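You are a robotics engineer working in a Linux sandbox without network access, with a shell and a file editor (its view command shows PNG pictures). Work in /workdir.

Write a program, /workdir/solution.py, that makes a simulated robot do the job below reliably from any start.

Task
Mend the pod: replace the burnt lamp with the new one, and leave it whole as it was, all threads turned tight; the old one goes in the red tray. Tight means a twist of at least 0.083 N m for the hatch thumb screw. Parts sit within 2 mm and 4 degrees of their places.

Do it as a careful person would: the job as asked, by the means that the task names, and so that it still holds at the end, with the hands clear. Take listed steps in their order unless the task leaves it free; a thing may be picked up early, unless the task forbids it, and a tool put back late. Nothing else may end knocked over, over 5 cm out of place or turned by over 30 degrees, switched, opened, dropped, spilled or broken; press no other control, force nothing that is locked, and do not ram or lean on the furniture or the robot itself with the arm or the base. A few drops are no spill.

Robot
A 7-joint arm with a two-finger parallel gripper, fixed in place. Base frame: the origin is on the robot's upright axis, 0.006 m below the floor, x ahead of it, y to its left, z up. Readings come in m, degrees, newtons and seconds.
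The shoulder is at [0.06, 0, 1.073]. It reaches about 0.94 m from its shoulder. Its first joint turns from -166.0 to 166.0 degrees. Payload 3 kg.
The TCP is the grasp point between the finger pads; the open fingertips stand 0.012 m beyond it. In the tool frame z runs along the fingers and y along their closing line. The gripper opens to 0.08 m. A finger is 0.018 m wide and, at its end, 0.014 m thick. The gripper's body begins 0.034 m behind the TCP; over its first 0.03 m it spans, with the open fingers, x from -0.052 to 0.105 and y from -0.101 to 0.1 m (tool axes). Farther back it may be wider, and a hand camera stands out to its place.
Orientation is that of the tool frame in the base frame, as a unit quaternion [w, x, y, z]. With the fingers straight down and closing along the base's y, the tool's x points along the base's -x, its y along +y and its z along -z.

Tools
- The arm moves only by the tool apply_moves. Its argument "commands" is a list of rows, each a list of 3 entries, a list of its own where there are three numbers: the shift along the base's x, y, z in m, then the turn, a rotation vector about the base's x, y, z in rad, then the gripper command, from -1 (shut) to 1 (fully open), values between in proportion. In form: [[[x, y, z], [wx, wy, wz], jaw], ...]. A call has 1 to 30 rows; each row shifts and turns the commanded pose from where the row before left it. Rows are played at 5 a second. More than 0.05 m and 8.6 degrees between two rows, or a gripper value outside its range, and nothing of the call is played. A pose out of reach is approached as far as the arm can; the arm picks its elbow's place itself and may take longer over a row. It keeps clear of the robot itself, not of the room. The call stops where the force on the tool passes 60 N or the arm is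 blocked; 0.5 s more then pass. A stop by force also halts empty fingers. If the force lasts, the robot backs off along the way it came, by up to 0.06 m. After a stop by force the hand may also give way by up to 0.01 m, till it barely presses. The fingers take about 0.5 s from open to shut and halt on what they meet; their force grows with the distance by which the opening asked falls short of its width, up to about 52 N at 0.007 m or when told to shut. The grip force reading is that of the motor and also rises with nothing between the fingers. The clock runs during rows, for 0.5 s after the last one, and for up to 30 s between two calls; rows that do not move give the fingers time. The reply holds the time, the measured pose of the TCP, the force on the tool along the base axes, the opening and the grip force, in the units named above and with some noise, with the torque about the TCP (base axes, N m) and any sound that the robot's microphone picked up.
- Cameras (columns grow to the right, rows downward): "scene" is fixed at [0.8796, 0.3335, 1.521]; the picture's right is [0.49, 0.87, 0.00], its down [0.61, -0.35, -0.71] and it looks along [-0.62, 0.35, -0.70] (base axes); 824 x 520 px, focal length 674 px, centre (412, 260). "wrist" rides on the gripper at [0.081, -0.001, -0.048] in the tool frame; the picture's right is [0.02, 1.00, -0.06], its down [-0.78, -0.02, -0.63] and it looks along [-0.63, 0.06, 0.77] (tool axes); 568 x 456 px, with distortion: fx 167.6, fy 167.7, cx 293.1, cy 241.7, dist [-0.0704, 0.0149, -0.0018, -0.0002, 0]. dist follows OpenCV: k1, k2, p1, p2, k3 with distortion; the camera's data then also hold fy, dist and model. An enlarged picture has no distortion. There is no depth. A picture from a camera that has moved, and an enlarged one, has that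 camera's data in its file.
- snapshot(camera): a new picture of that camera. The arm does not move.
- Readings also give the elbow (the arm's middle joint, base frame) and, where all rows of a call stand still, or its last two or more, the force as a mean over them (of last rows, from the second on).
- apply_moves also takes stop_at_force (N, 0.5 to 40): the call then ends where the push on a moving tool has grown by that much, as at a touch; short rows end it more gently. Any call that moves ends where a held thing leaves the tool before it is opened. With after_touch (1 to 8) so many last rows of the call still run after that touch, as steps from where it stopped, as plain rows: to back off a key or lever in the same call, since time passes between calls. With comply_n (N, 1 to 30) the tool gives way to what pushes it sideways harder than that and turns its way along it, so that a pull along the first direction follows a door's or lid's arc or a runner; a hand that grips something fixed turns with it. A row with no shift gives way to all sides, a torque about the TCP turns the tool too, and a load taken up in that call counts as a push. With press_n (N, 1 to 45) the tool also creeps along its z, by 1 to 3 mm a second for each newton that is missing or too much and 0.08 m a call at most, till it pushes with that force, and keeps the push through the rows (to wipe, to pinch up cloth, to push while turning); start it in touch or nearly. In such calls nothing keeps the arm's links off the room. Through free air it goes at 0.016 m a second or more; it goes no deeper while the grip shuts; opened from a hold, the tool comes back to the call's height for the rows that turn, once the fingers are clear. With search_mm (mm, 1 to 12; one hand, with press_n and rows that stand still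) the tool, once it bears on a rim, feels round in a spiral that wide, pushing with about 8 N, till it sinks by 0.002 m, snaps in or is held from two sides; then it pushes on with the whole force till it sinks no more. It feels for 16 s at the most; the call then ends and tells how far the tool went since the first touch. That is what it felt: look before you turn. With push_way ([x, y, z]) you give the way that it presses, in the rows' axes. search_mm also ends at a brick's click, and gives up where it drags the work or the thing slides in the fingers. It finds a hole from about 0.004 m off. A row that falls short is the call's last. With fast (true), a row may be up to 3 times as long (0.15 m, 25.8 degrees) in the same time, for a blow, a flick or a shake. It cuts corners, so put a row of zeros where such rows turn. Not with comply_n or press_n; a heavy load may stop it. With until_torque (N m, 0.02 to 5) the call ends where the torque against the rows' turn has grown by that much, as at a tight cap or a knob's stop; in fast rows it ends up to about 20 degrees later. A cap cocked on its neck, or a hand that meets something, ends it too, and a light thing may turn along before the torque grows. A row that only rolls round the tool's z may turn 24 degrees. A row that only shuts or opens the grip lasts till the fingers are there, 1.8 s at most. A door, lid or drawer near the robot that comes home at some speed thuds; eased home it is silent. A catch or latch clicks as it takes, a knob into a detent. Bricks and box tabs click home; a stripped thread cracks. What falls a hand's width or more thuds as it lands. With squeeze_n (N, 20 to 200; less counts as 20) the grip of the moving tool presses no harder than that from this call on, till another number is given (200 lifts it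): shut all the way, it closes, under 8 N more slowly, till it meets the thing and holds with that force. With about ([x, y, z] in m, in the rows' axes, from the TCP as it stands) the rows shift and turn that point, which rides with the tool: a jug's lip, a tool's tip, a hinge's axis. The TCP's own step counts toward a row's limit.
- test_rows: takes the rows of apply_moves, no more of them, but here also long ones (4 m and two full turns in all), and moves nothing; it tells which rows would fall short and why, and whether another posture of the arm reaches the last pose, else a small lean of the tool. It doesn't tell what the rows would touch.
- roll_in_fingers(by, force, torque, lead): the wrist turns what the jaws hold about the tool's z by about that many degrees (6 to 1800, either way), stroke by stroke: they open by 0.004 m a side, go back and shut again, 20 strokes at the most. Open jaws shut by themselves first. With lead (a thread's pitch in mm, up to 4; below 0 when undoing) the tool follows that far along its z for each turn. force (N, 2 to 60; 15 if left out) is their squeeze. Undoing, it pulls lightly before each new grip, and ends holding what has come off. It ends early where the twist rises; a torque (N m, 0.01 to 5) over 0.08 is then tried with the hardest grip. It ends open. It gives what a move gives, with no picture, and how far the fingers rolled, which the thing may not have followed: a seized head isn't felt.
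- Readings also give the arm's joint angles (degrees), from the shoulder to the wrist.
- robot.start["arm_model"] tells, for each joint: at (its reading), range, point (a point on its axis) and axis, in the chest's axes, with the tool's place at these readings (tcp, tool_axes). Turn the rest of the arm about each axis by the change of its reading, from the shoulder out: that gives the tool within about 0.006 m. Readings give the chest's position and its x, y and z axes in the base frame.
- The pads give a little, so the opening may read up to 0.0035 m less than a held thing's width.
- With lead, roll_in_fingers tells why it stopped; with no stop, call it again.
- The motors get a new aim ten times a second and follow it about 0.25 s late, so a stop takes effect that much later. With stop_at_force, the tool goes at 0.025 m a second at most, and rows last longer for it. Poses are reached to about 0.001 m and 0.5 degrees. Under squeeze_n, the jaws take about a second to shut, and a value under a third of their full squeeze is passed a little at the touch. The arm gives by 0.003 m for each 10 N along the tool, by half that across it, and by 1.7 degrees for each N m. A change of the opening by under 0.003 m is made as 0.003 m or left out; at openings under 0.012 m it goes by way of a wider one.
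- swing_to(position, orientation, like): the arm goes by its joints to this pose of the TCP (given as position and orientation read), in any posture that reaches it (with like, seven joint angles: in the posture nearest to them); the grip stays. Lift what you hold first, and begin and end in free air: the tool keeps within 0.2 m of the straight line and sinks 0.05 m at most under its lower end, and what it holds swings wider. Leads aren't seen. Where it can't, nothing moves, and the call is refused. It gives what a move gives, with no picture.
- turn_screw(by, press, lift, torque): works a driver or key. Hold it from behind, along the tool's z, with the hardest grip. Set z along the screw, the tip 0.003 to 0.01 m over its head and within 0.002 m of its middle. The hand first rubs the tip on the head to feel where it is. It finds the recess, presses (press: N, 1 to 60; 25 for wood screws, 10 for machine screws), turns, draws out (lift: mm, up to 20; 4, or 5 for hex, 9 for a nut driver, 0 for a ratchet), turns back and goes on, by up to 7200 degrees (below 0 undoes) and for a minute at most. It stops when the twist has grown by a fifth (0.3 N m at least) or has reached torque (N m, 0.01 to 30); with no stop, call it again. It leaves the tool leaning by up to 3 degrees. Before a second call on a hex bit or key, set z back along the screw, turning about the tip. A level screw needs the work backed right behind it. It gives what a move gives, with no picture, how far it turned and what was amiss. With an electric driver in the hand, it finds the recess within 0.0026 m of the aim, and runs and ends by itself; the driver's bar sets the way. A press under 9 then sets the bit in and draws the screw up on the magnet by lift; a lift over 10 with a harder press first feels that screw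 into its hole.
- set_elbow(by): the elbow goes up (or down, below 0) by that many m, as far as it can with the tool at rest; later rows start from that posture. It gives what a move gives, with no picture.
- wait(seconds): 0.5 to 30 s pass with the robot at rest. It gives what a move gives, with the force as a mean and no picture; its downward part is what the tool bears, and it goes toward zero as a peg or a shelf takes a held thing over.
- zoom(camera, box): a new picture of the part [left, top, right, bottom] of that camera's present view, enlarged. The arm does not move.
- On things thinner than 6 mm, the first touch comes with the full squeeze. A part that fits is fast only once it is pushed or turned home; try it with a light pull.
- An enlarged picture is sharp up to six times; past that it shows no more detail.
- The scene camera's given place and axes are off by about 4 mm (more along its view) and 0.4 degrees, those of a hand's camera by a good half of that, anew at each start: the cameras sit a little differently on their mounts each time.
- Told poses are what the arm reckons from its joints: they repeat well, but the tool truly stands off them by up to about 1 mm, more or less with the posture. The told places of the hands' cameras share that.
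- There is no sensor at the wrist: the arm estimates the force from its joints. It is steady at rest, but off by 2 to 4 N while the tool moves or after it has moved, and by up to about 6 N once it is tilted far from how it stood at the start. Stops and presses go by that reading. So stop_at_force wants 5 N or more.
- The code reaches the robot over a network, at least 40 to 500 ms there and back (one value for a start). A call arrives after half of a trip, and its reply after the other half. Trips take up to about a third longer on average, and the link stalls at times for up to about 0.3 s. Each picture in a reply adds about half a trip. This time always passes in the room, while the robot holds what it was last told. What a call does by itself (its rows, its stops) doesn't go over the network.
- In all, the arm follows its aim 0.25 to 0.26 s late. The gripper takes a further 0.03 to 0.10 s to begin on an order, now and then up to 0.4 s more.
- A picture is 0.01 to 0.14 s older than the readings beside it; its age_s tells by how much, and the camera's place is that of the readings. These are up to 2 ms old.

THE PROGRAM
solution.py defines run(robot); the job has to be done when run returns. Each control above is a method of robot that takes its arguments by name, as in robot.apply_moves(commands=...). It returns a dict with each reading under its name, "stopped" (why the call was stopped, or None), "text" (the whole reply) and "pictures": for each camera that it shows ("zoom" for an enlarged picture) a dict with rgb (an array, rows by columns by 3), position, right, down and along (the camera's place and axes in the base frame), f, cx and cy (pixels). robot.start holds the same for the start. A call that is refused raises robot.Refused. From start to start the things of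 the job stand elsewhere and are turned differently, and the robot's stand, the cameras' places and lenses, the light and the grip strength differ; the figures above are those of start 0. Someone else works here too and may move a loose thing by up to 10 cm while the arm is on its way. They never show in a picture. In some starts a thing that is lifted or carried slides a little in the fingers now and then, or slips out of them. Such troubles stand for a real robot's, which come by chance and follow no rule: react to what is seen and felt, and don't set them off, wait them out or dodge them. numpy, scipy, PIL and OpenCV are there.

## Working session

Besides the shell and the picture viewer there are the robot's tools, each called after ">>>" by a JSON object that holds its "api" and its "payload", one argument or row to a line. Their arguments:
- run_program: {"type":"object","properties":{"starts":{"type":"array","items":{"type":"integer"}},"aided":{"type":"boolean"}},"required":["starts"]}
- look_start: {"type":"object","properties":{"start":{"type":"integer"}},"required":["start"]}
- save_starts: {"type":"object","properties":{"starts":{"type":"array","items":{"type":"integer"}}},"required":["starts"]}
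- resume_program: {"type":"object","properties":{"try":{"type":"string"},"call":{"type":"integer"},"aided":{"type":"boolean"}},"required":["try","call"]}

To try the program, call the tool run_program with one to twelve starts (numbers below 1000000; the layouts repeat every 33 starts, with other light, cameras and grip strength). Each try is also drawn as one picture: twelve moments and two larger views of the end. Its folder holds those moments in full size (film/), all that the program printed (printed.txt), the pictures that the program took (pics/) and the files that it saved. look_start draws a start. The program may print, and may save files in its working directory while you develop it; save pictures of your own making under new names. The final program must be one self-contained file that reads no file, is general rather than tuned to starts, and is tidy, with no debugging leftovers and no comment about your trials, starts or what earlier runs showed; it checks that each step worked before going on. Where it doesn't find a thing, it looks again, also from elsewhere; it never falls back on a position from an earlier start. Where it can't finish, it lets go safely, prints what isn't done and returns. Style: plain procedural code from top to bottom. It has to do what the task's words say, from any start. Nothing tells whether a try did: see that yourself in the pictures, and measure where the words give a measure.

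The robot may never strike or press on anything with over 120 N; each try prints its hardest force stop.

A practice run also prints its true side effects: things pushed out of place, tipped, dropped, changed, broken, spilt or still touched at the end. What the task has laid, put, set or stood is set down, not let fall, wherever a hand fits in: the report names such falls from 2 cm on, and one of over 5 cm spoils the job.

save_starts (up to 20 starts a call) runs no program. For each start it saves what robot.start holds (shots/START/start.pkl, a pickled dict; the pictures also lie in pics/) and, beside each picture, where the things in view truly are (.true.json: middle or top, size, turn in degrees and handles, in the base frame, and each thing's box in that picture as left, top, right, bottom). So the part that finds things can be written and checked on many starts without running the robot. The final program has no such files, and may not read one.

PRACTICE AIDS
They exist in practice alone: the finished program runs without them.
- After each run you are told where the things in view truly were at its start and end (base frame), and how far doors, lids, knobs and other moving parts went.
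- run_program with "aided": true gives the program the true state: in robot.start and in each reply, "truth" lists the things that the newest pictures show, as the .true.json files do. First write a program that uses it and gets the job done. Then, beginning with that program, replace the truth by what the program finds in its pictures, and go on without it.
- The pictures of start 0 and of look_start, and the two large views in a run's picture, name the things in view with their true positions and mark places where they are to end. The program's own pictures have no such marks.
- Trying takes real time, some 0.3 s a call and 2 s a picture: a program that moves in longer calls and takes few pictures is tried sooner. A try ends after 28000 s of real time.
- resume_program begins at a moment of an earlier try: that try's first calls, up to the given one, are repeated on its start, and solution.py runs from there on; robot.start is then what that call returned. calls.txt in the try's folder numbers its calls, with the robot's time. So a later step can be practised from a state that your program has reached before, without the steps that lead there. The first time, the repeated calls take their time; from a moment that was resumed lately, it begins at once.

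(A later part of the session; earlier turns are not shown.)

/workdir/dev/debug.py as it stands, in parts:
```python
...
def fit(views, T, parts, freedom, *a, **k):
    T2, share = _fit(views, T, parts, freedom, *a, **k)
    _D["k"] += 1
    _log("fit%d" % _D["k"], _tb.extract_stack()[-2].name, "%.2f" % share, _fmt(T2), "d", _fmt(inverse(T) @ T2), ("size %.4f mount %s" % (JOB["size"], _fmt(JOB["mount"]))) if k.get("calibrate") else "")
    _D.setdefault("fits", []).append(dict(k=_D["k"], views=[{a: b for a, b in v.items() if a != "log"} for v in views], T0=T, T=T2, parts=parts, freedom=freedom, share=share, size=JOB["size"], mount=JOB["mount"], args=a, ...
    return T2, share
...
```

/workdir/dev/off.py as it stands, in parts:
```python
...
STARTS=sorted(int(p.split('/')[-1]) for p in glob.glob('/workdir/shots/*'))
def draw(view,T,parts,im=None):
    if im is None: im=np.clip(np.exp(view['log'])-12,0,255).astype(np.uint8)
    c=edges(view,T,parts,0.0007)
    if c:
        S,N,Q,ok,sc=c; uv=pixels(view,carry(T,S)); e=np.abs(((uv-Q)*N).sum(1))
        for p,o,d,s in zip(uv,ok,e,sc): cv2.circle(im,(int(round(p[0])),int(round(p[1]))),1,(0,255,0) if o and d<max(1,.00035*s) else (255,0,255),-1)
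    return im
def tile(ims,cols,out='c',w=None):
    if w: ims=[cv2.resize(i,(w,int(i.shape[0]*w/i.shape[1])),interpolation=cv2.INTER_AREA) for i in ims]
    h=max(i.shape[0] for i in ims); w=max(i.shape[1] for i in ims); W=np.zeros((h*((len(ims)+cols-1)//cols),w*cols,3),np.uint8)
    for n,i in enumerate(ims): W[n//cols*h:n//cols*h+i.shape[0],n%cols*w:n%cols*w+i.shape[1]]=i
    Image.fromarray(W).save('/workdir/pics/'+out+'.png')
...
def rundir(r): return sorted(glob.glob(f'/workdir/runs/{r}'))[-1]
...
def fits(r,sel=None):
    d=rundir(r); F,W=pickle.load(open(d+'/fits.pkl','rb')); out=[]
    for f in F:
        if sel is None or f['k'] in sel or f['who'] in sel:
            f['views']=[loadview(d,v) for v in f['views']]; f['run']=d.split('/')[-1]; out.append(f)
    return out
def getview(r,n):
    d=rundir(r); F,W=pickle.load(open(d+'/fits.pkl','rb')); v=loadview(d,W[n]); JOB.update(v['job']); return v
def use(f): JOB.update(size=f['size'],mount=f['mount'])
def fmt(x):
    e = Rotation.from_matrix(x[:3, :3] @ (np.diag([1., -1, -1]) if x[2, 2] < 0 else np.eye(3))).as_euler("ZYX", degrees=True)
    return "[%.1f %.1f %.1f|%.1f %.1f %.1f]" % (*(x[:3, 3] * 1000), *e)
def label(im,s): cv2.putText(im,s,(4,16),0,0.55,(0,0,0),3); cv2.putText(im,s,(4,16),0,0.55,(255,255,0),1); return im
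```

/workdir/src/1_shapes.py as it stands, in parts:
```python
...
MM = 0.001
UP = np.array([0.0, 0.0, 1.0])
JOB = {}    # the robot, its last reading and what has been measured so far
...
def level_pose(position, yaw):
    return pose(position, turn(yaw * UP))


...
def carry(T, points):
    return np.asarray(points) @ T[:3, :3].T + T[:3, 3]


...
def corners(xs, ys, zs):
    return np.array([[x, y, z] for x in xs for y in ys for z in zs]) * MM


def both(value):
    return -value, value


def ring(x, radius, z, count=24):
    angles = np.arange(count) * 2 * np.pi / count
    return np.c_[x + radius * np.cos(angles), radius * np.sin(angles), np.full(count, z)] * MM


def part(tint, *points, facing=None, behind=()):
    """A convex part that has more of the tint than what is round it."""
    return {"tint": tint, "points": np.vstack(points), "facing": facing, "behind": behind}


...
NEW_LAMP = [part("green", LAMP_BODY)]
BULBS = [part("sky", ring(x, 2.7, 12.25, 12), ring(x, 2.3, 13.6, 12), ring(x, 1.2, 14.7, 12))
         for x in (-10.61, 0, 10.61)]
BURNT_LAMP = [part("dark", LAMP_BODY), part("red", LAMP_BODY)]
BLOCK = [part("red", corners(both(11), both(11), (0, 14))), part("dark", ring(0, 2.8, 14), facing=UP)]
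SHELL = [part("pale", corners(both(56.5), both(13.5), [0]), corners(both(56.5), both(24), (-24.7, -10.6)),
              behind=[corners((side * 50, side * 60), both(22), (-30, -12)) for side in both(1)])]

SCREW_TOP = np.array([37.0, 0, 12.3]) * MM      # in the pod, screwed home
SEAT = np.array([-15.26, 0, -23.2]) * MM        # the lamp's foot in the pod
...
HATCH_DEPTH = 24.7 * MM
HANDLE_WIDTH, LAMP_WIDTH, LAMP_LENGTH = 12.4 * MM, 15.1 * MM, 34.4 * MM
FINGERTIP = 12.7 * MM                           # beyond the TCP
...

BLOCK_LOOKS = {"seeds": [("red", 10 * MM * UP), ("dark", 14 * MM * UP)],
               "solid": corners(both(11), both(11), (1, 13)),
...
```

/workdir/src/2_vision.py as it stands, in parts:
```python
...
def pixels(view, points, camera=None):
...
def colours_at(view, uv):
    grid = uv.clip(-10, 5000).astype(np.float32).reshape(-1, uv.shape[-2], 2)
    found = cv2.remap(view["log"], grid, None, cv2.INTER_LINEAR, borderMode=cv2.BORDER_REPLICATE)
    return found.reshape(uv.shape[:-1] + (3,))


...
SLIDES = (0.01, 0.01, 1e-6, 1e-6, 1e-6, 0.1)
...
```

```bash
cd /workdir && cat > /tmp/a.py <<'E'
exec(open('/workdir/dev/off.py').read())
import json
for n in STARTS:
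    t={}
    for k in ('scene','wrist'):
        for th in json.load(open(f'/workdir/shots/{n}/pics/000_{k}.true.json'))['things']: t[th['name']]=th
    print(n,t.get('new lamp',{}).get('tilt'),end='; ')
print()
ims=[]
for r in ('018_start0','018_start1','018_start14'):
    F=fits(r,['find_lamp'])
    for f in F:
        if len(f['parts'])==2:
            use(f); print(r,f['k'],f['share'],fmt(f['T0']),fmt(f['T']))
            best=max((fit(f['views'],f['T0']@level_pose((0,0,0),np.radians(a)),BLOCK,SLIDES,4*MM) for a in range(0,90,15)),key=lambda x:x[1])
            print('   ',best[1],fmt(best[0]))
            for v in f['views']: ims.append(label(draw(v,best[0],BLOCK),'%s %.2f'%(r,best[1])))
tile(ims,4,w=400)
E
python /tmp/a.py; grep -h "TRUE" runs/018_start1/log.txt | awk '{print $2,$3,$4}' | sed 's/\[.*//' | sort | uniq -c
```

```text
0 0; 1 0; 2 0; 3 0; 4 0; 5 0; 6 0; 7 0; 8 0; 9 0; 10 0; 11 0; 12 0; 13 0; 14 0; 15 0; 16 0; 17 0; 18 0; 19 0; 20 0; 21 0; 22 0; 23 0; 24 0; 25 0; 26 0; 27 0; 28 0; 29 0; 30 0; 31 0; 32 0; 33 0; 34 0; 42 0; 47 0; 48 0; 66 0; 67 0; 75 0; 80 0; 81 0; 113 0; 146 0; 1000 0; 2000 0; 3000 0; 4000 0; 50000 0; 60000 0; 700000 0; 800000 0; 
018_start0 46 0.0 [444.1 626.6 754.4|-40.3 0.0 0.0] [444.1 626.6 754.4|-40.3 0.0 0.0]
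    0.0 [444.1 626.6 754.4|-40.3 0.0 0.0]
018_start1 54 0.24864864864864866 [394.6 706.0 748.8|-162.8 0.0 0.0] [394.1 705.6 748.8|172.9 -0.0 0.0]
    0.2702702702702703 [394.0 705.7 748.8|-168.9 0.0 0.0]
018_start1 58 0.1044776119402985 [301.1 629.3 748.8|57.8 0.0 0.0] [303.0 630.0 748.8|57.4 0.0 -0.0]
    0.12173913043478261 [301.9 627.0 748.8|87.3 -0.0 0.0]
018_start1 62 0.08053691275167785 [26.8 582.2 748.8|0.7 0.0 0.0] [25.1 580.9 748.8|0.7 0.0 0.0]
    0.0915032679738562 [28.6 581.0 748.8|75.7 -0.0 0.0]
018_start14 46 0.0 [476.2 570.3 755.0|-95.2 0.0 0.0] [476.5 571.0 755.0|-95.2 -0.0 -0.0]
    0.056074766355140186 [475.7 571.0 755.0|-49.9 -0.0 0.0]
     14 burnt lamp 
      5 engine pod 
      1 engine pod board
      1 engine pod leaflet
     25 hatch thumb screw
     19 new lamp 
     21 pod hatch 
      3 red tray 
```

View /workdir/pics/c.png

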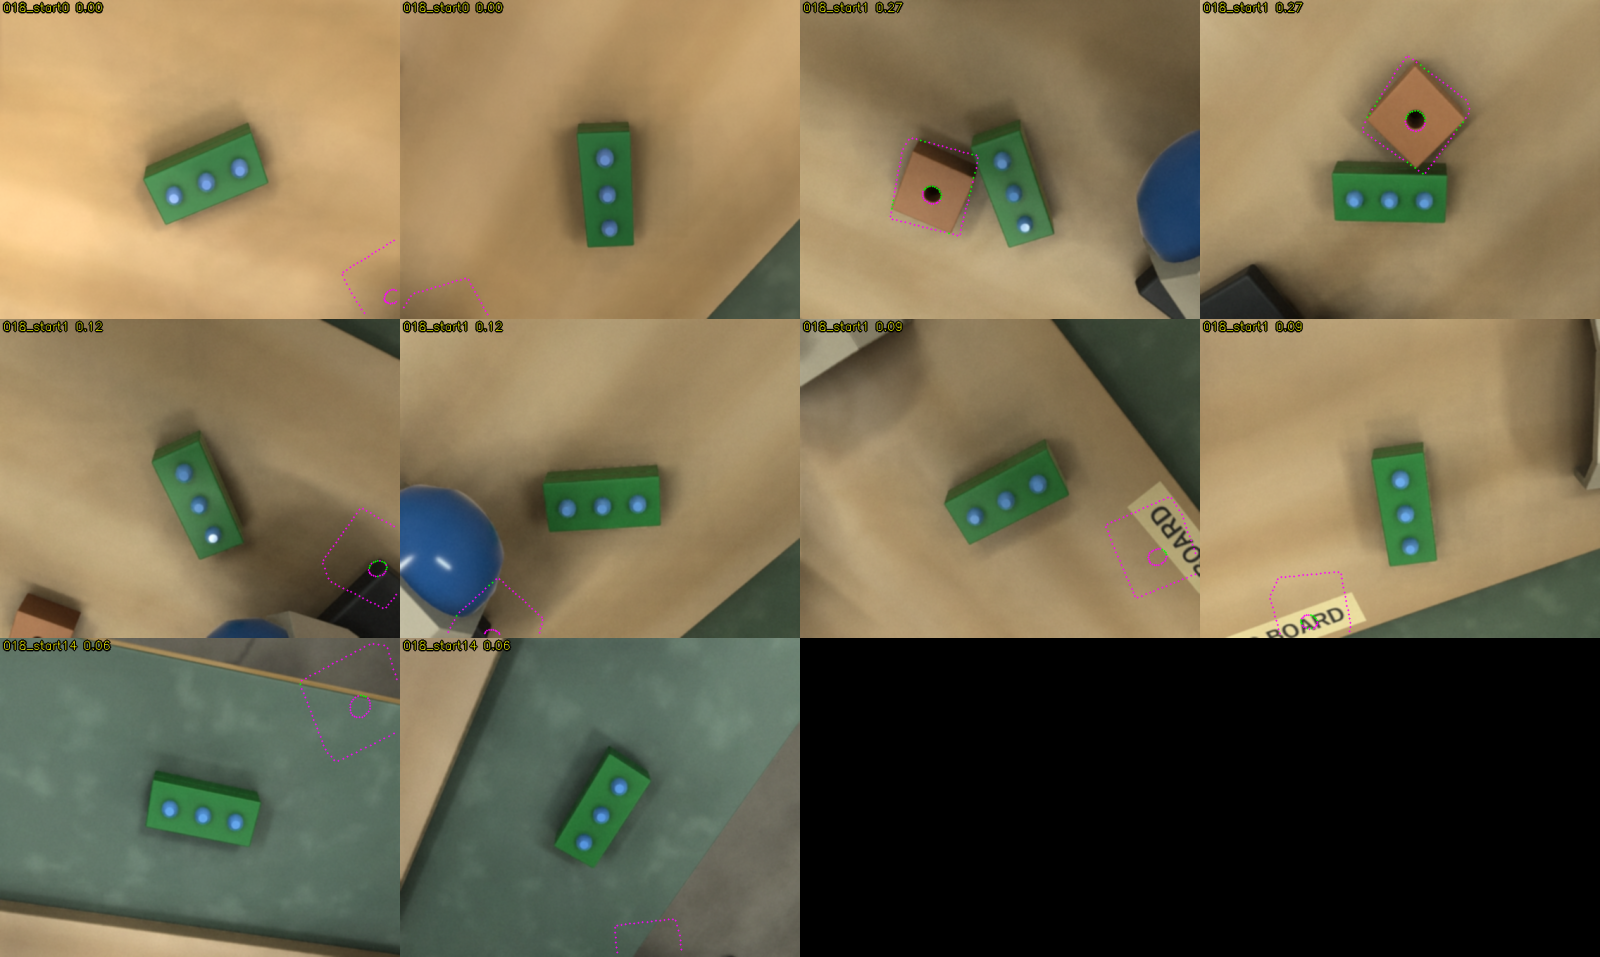

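```bash
cd /workdir && cat > /tmp/a.py <<'E'
exec(open('/workdir/dev/off.py').read())
f=fits('018_start1',[54])[0]; use(f); print(JOB['size'])
T0=f['T']@level_pose((0,0,0),np.radians(25))
R=[]
for hw in (9.25,9.5,9.75,10,10.25):
  for h in (10,11,12,13,14):
    for r in (2.3,2.55):
      B=[part("red", corners(both(hw), both(hw), (0, h))), part("dark", ring(0, r, h), facing=UP)]
      T,s=fit(f['views'],T0,B,SLIDES,4*MM); R.append((s,hw,h,r,fmt(T)))
for x in sorted(R)[::-1][:8]: print(x)
E
python /tmp/a.py
```

```text
1.0306773631534267
(np.float64(0.9444444444444444), 10, 13, 2.55, '[394.0 705.7 748.8|-178.3 0.0 -0.0]')
(np.float64(0.9055555555555556), 10, 13, 2.3, '[394.0 705.7 748.8|-178.3 0.0 -0.0]')
(np.float64(0.8555555555555555), 10, 12, 2.55, '[393.9 705.8 748.8|-178.2 0.0 0.0]')
(np.float64(0.8055555555555556), 10, 12, 2.3, '[393.9 705.9 748.8|-178.1 0.0 0.0]')
(np.float64(0.7954545454545454), 9.75, 13, 2.55, '[394.0 705.8 748.8|-178.2 0.0 -0.0]')
(np.float64(0.7944444444444444), 10, 14, 2.55, '[394.0 705.8 748.8|-178.1 -0.0 0.0]')
(np.float64(0.7777777777777778), 10.25, 12, 2.55, '[393.9 705.7 748.8|-177.9 -0.0 0.0]')
(np.float64(0.7670454545454546), 9.75, 13, 2.3, '[394.0 705.9 748.8|-178.2 0.0 -0.0]')
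```

```bash
cd /workdir && cp -r src src_v1 && python - <<'E'
import re
p='/workdir/src/1_shapes.py'; s=open(p).read()
s=s.replace('ring(x, 2.3, 13.6, 12), ring(x, 1.2, 14.7, 12)','ring(x, 2.3, 14.8, 12), ring(x, 1.2, 16.4, 12)')
s=s.replace('BLOCK = [part("red", corners(both(11), both(11), (0, 14))), part("dark", ring(0, 2.8, 14), facing=UP)]','BLOCK = [part("red", corners(both(10), both(10), (0, 13))), part("dark", ring(0, 2.55, 13), facing=UP)]')
s=s.replace('corners((side * 50, side * 60), both(22), (-30, -12))','corners((side * 50, side * 60), both(26), (-30, 2))')
s=s.replace('[37.0, 0, 12.3]','[37.0, 0, 11.2]')
s=s.replace('HANDLE_WIDTH, LAMP_WIDTH, LAMP_LENGTH = 12.4 * MM, 15.1 * MM, 34.4 * MM','HANDLE_WIDTH, LAMP_WIDTH, SCREW_WIDTH = 12.4 * MM, 15.1 * MM, 15.2 * MM\nTHREAD_PITCH = 0.8 * MM')
a=s.index('BLOCK_LOOKS')
s=s[:a]+'''BLOCK_LOOKS = {"seeds": [("red", 10 * MM * UP), ("dark", 13 * MM * UP)],
               "solid": corners(both(10), both(10), (1, 12)),
               "marks": [("brown", corners(both(8), (-8, 0, 8), [13])), ("brown", corners([0], both(8), [13])),
                         ("burnt", corners([0], [0], [13])),
                         ("wood", corners(both(13), both(6), [0])), ("wood", corners(both(6), both(13), [0]))]}
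'''
open(p,'w').write(s)
E
grep -n "SCREW_TOP" src/*.py; for s in 0 1 14 15; do grep -m1 "< see_screw" runs/018_start$s/log.txt; done; grep -h "size" runs/01[678]*/log.txt | sed 's/  */ /g' | cut -c1-160 | head -20
```

```text
src/1_shapes.py:142:SCREW_TOP = np.array([37.0, 0, 11.2]) * MM      # in the pod, screwed home
src/1_shapes.py:164:    "seeds": POD_LOOKS["seeds"] + [("yellow", SCREW_TOP - 3 * MM * UP)],
src/1_shapes.py:183:    return {"seeds": [("red", np.array([-19, 0, 8]) * MM), ("yellow", SCREW_TOP - 3 * MM * UP)],
src/4_find.py:65:    parts = BANDS + STAND + HANDLE + WINDOWS + placed(SCREW, SCREW_TOP)
src/4_find.py:114:    fits = [fit([view], raised(on(JOB["pod"], SCREW_TOP), height), SCREW, UPRIGHT_SHIFT, 2 * MM)
src/4_find.py:117:    return T[2, 3] - on(JOB["pod"], SCREW_TOP)[2, 3] if share > 0.5 else None
src/4_find.py:191:        T, share = fit([close_up(T[:3, 3], 0.07)], T, HATCH + placed(SCREW, SCREW_TOP), SLIDES, 6 * MM)
src/5_steps.py:14:    T = leaned(fingers_down(on(JOB["pod"], SCREW_TOP)[:3, 3] + (height + 3 * MM) * UP, yaw_of(JOB["pod"])))
src/5_steps.py:76:        in_hand(hand() @ held, HATCH + placed(SCREW, SCREW_TOP), 0.075)
src/5_steps.py:80:        in_hand(hand() @ held, HATCH + placed(SCREW, SCREW_TOP), 0.075)
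src/5_steps.py:196:    held = in_hand(hand() @ held, HATCH + placed(SCREW, SCREW_TOP), 0.075)
src/5_steps.py:199:    held = in_hand(hand() @ held, HATCH + placed(SCREW, SCREW_TOP), 0.075)
   < see_screw -0.0001
   < see_screw -0.0009
   < see_screw -0.0011
   < see_screw -0.0010
 fit2 survey 0.86 [324.4 676.5 827.0|-4.2 -0.0 0.0] d [-0.2 1.1 0.6|0.4 -0.0 0.0] size 0.9908 mount [1.2 0.1 0.9|-0.5 0.1 -0.0]
 fit3 survey 0.86 [324.4 676.5 827.0|-4.2 -0.0 0.0] d [-0.0 0.0 0.0|0.0 -0.0 0.0] size 0.9908 mount [1.2 0.1 0.9|-0.5 0.1 -0.0]
 fit2 survey 0.86 [324.4 676.4 826.8|-4.1 -0.0 0.0] d [-0.1 1.2 0.4|0.4 -0.0 0.0] size 0.9889 mount [1.2 -0.1 1.2|-0.5 0.1 -0.0]
 fit3 survey 0.87 [324.4 676.4 826.8|-4.1 -0.0 0.0] d [0.0 0.0 -0.0|0.0 -0.0 0.0] size 0.9888 mount [1.2 -0.1 1.3|-0.5 0.1 -0.0]
 fit2 survey 0.84 [224.7 686.1 824.2|-12.3 0.0 0.0] d [2.1 -1.5 -4.0|-0.3 0.0 0.0] size 1.0307 mount [-1.1 0.3 0.3|0.3 -0.2 0.2]
 fit3 survey 0.84 [224.7 686.1 824.2|-12.3 0.0 0.0] d [0.0 -0.0 -0.0|-0.0 0.0 0.0] size 1.0307 mount [-1.1 0.3 0.3|0.3 -0.2 0.2]
 fit2 survey 0.86 [325.3 752.3 829.0|-9.8 -0.0 -0.0] d [1.2 -1.9 -1.5|0.3 0.0 -0.0] size 1.0109 mount [-2.5 -1.3 -3.1|-0.1 0.2 0.1]
 fit3 survey 0.86 [325.3 752.3 829.0|-9.8 0.0 -0.0] d [-0.0 0.0 0.0|0.0 0.0 -0.0] size 1.0109 mount [-2.5 -1.3 -3.1|-0.1 0.2 0.1]
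 fit2 survey 0.86 [765.2 362.8 818.3|-55.2 -0.0 -0.0] d [-0.0 0.3 1.0|0.2 -0.0 -0.0] size 1.0077 mount [-0.1 1.2 1.6|-0.2 0.2 -0.1]
 fit3 survey 0.86 [765.2 362.8 818.3|-55.2 -0.0 -0.0] d [0.0 -0.0 -0.0|0.0 -0.0 -0.0] size 1.0077 mount [-0.1 1.2 1.6|-0.2 0.2 -0.1]
```

```bash
cd /workdir && cat > /tmp/a.py <<'E'
exec(open('/workdir/dev/off.py').read())
ims=[]
for r in ('018_start0','018_start1','018_start14'):
    f=fits(r,['pry_lamp_out'])[0]; v=f['views'][0]; n=v['call']
    F,W=pickle.load(open(rundir(r)+'/fits.pkl','rb'))
    later=[k for k in sorted(W) if k>n][:2]
    for k in [n]+later:
        v=getview(r,k); im=v['rgb']
        ims.append(cv2.resize(im,(500,400)))
    v=f['views'][0]; use(f)
    print(r,np.median(np.exp(colours_at(v,pixels(v,carry(f['T'],corners(np.linspace(-14,14,9),both(5),[12])))))-12,0))
tile(ims,3)
E
python /tmp/a.py
```

```text
018_start0 [57.8109 40.9092 28.068 ]
018_start1 [51.9438 39.7341 29.9243]
018_start14 [52.0969 37.7851 29.857 ]
```

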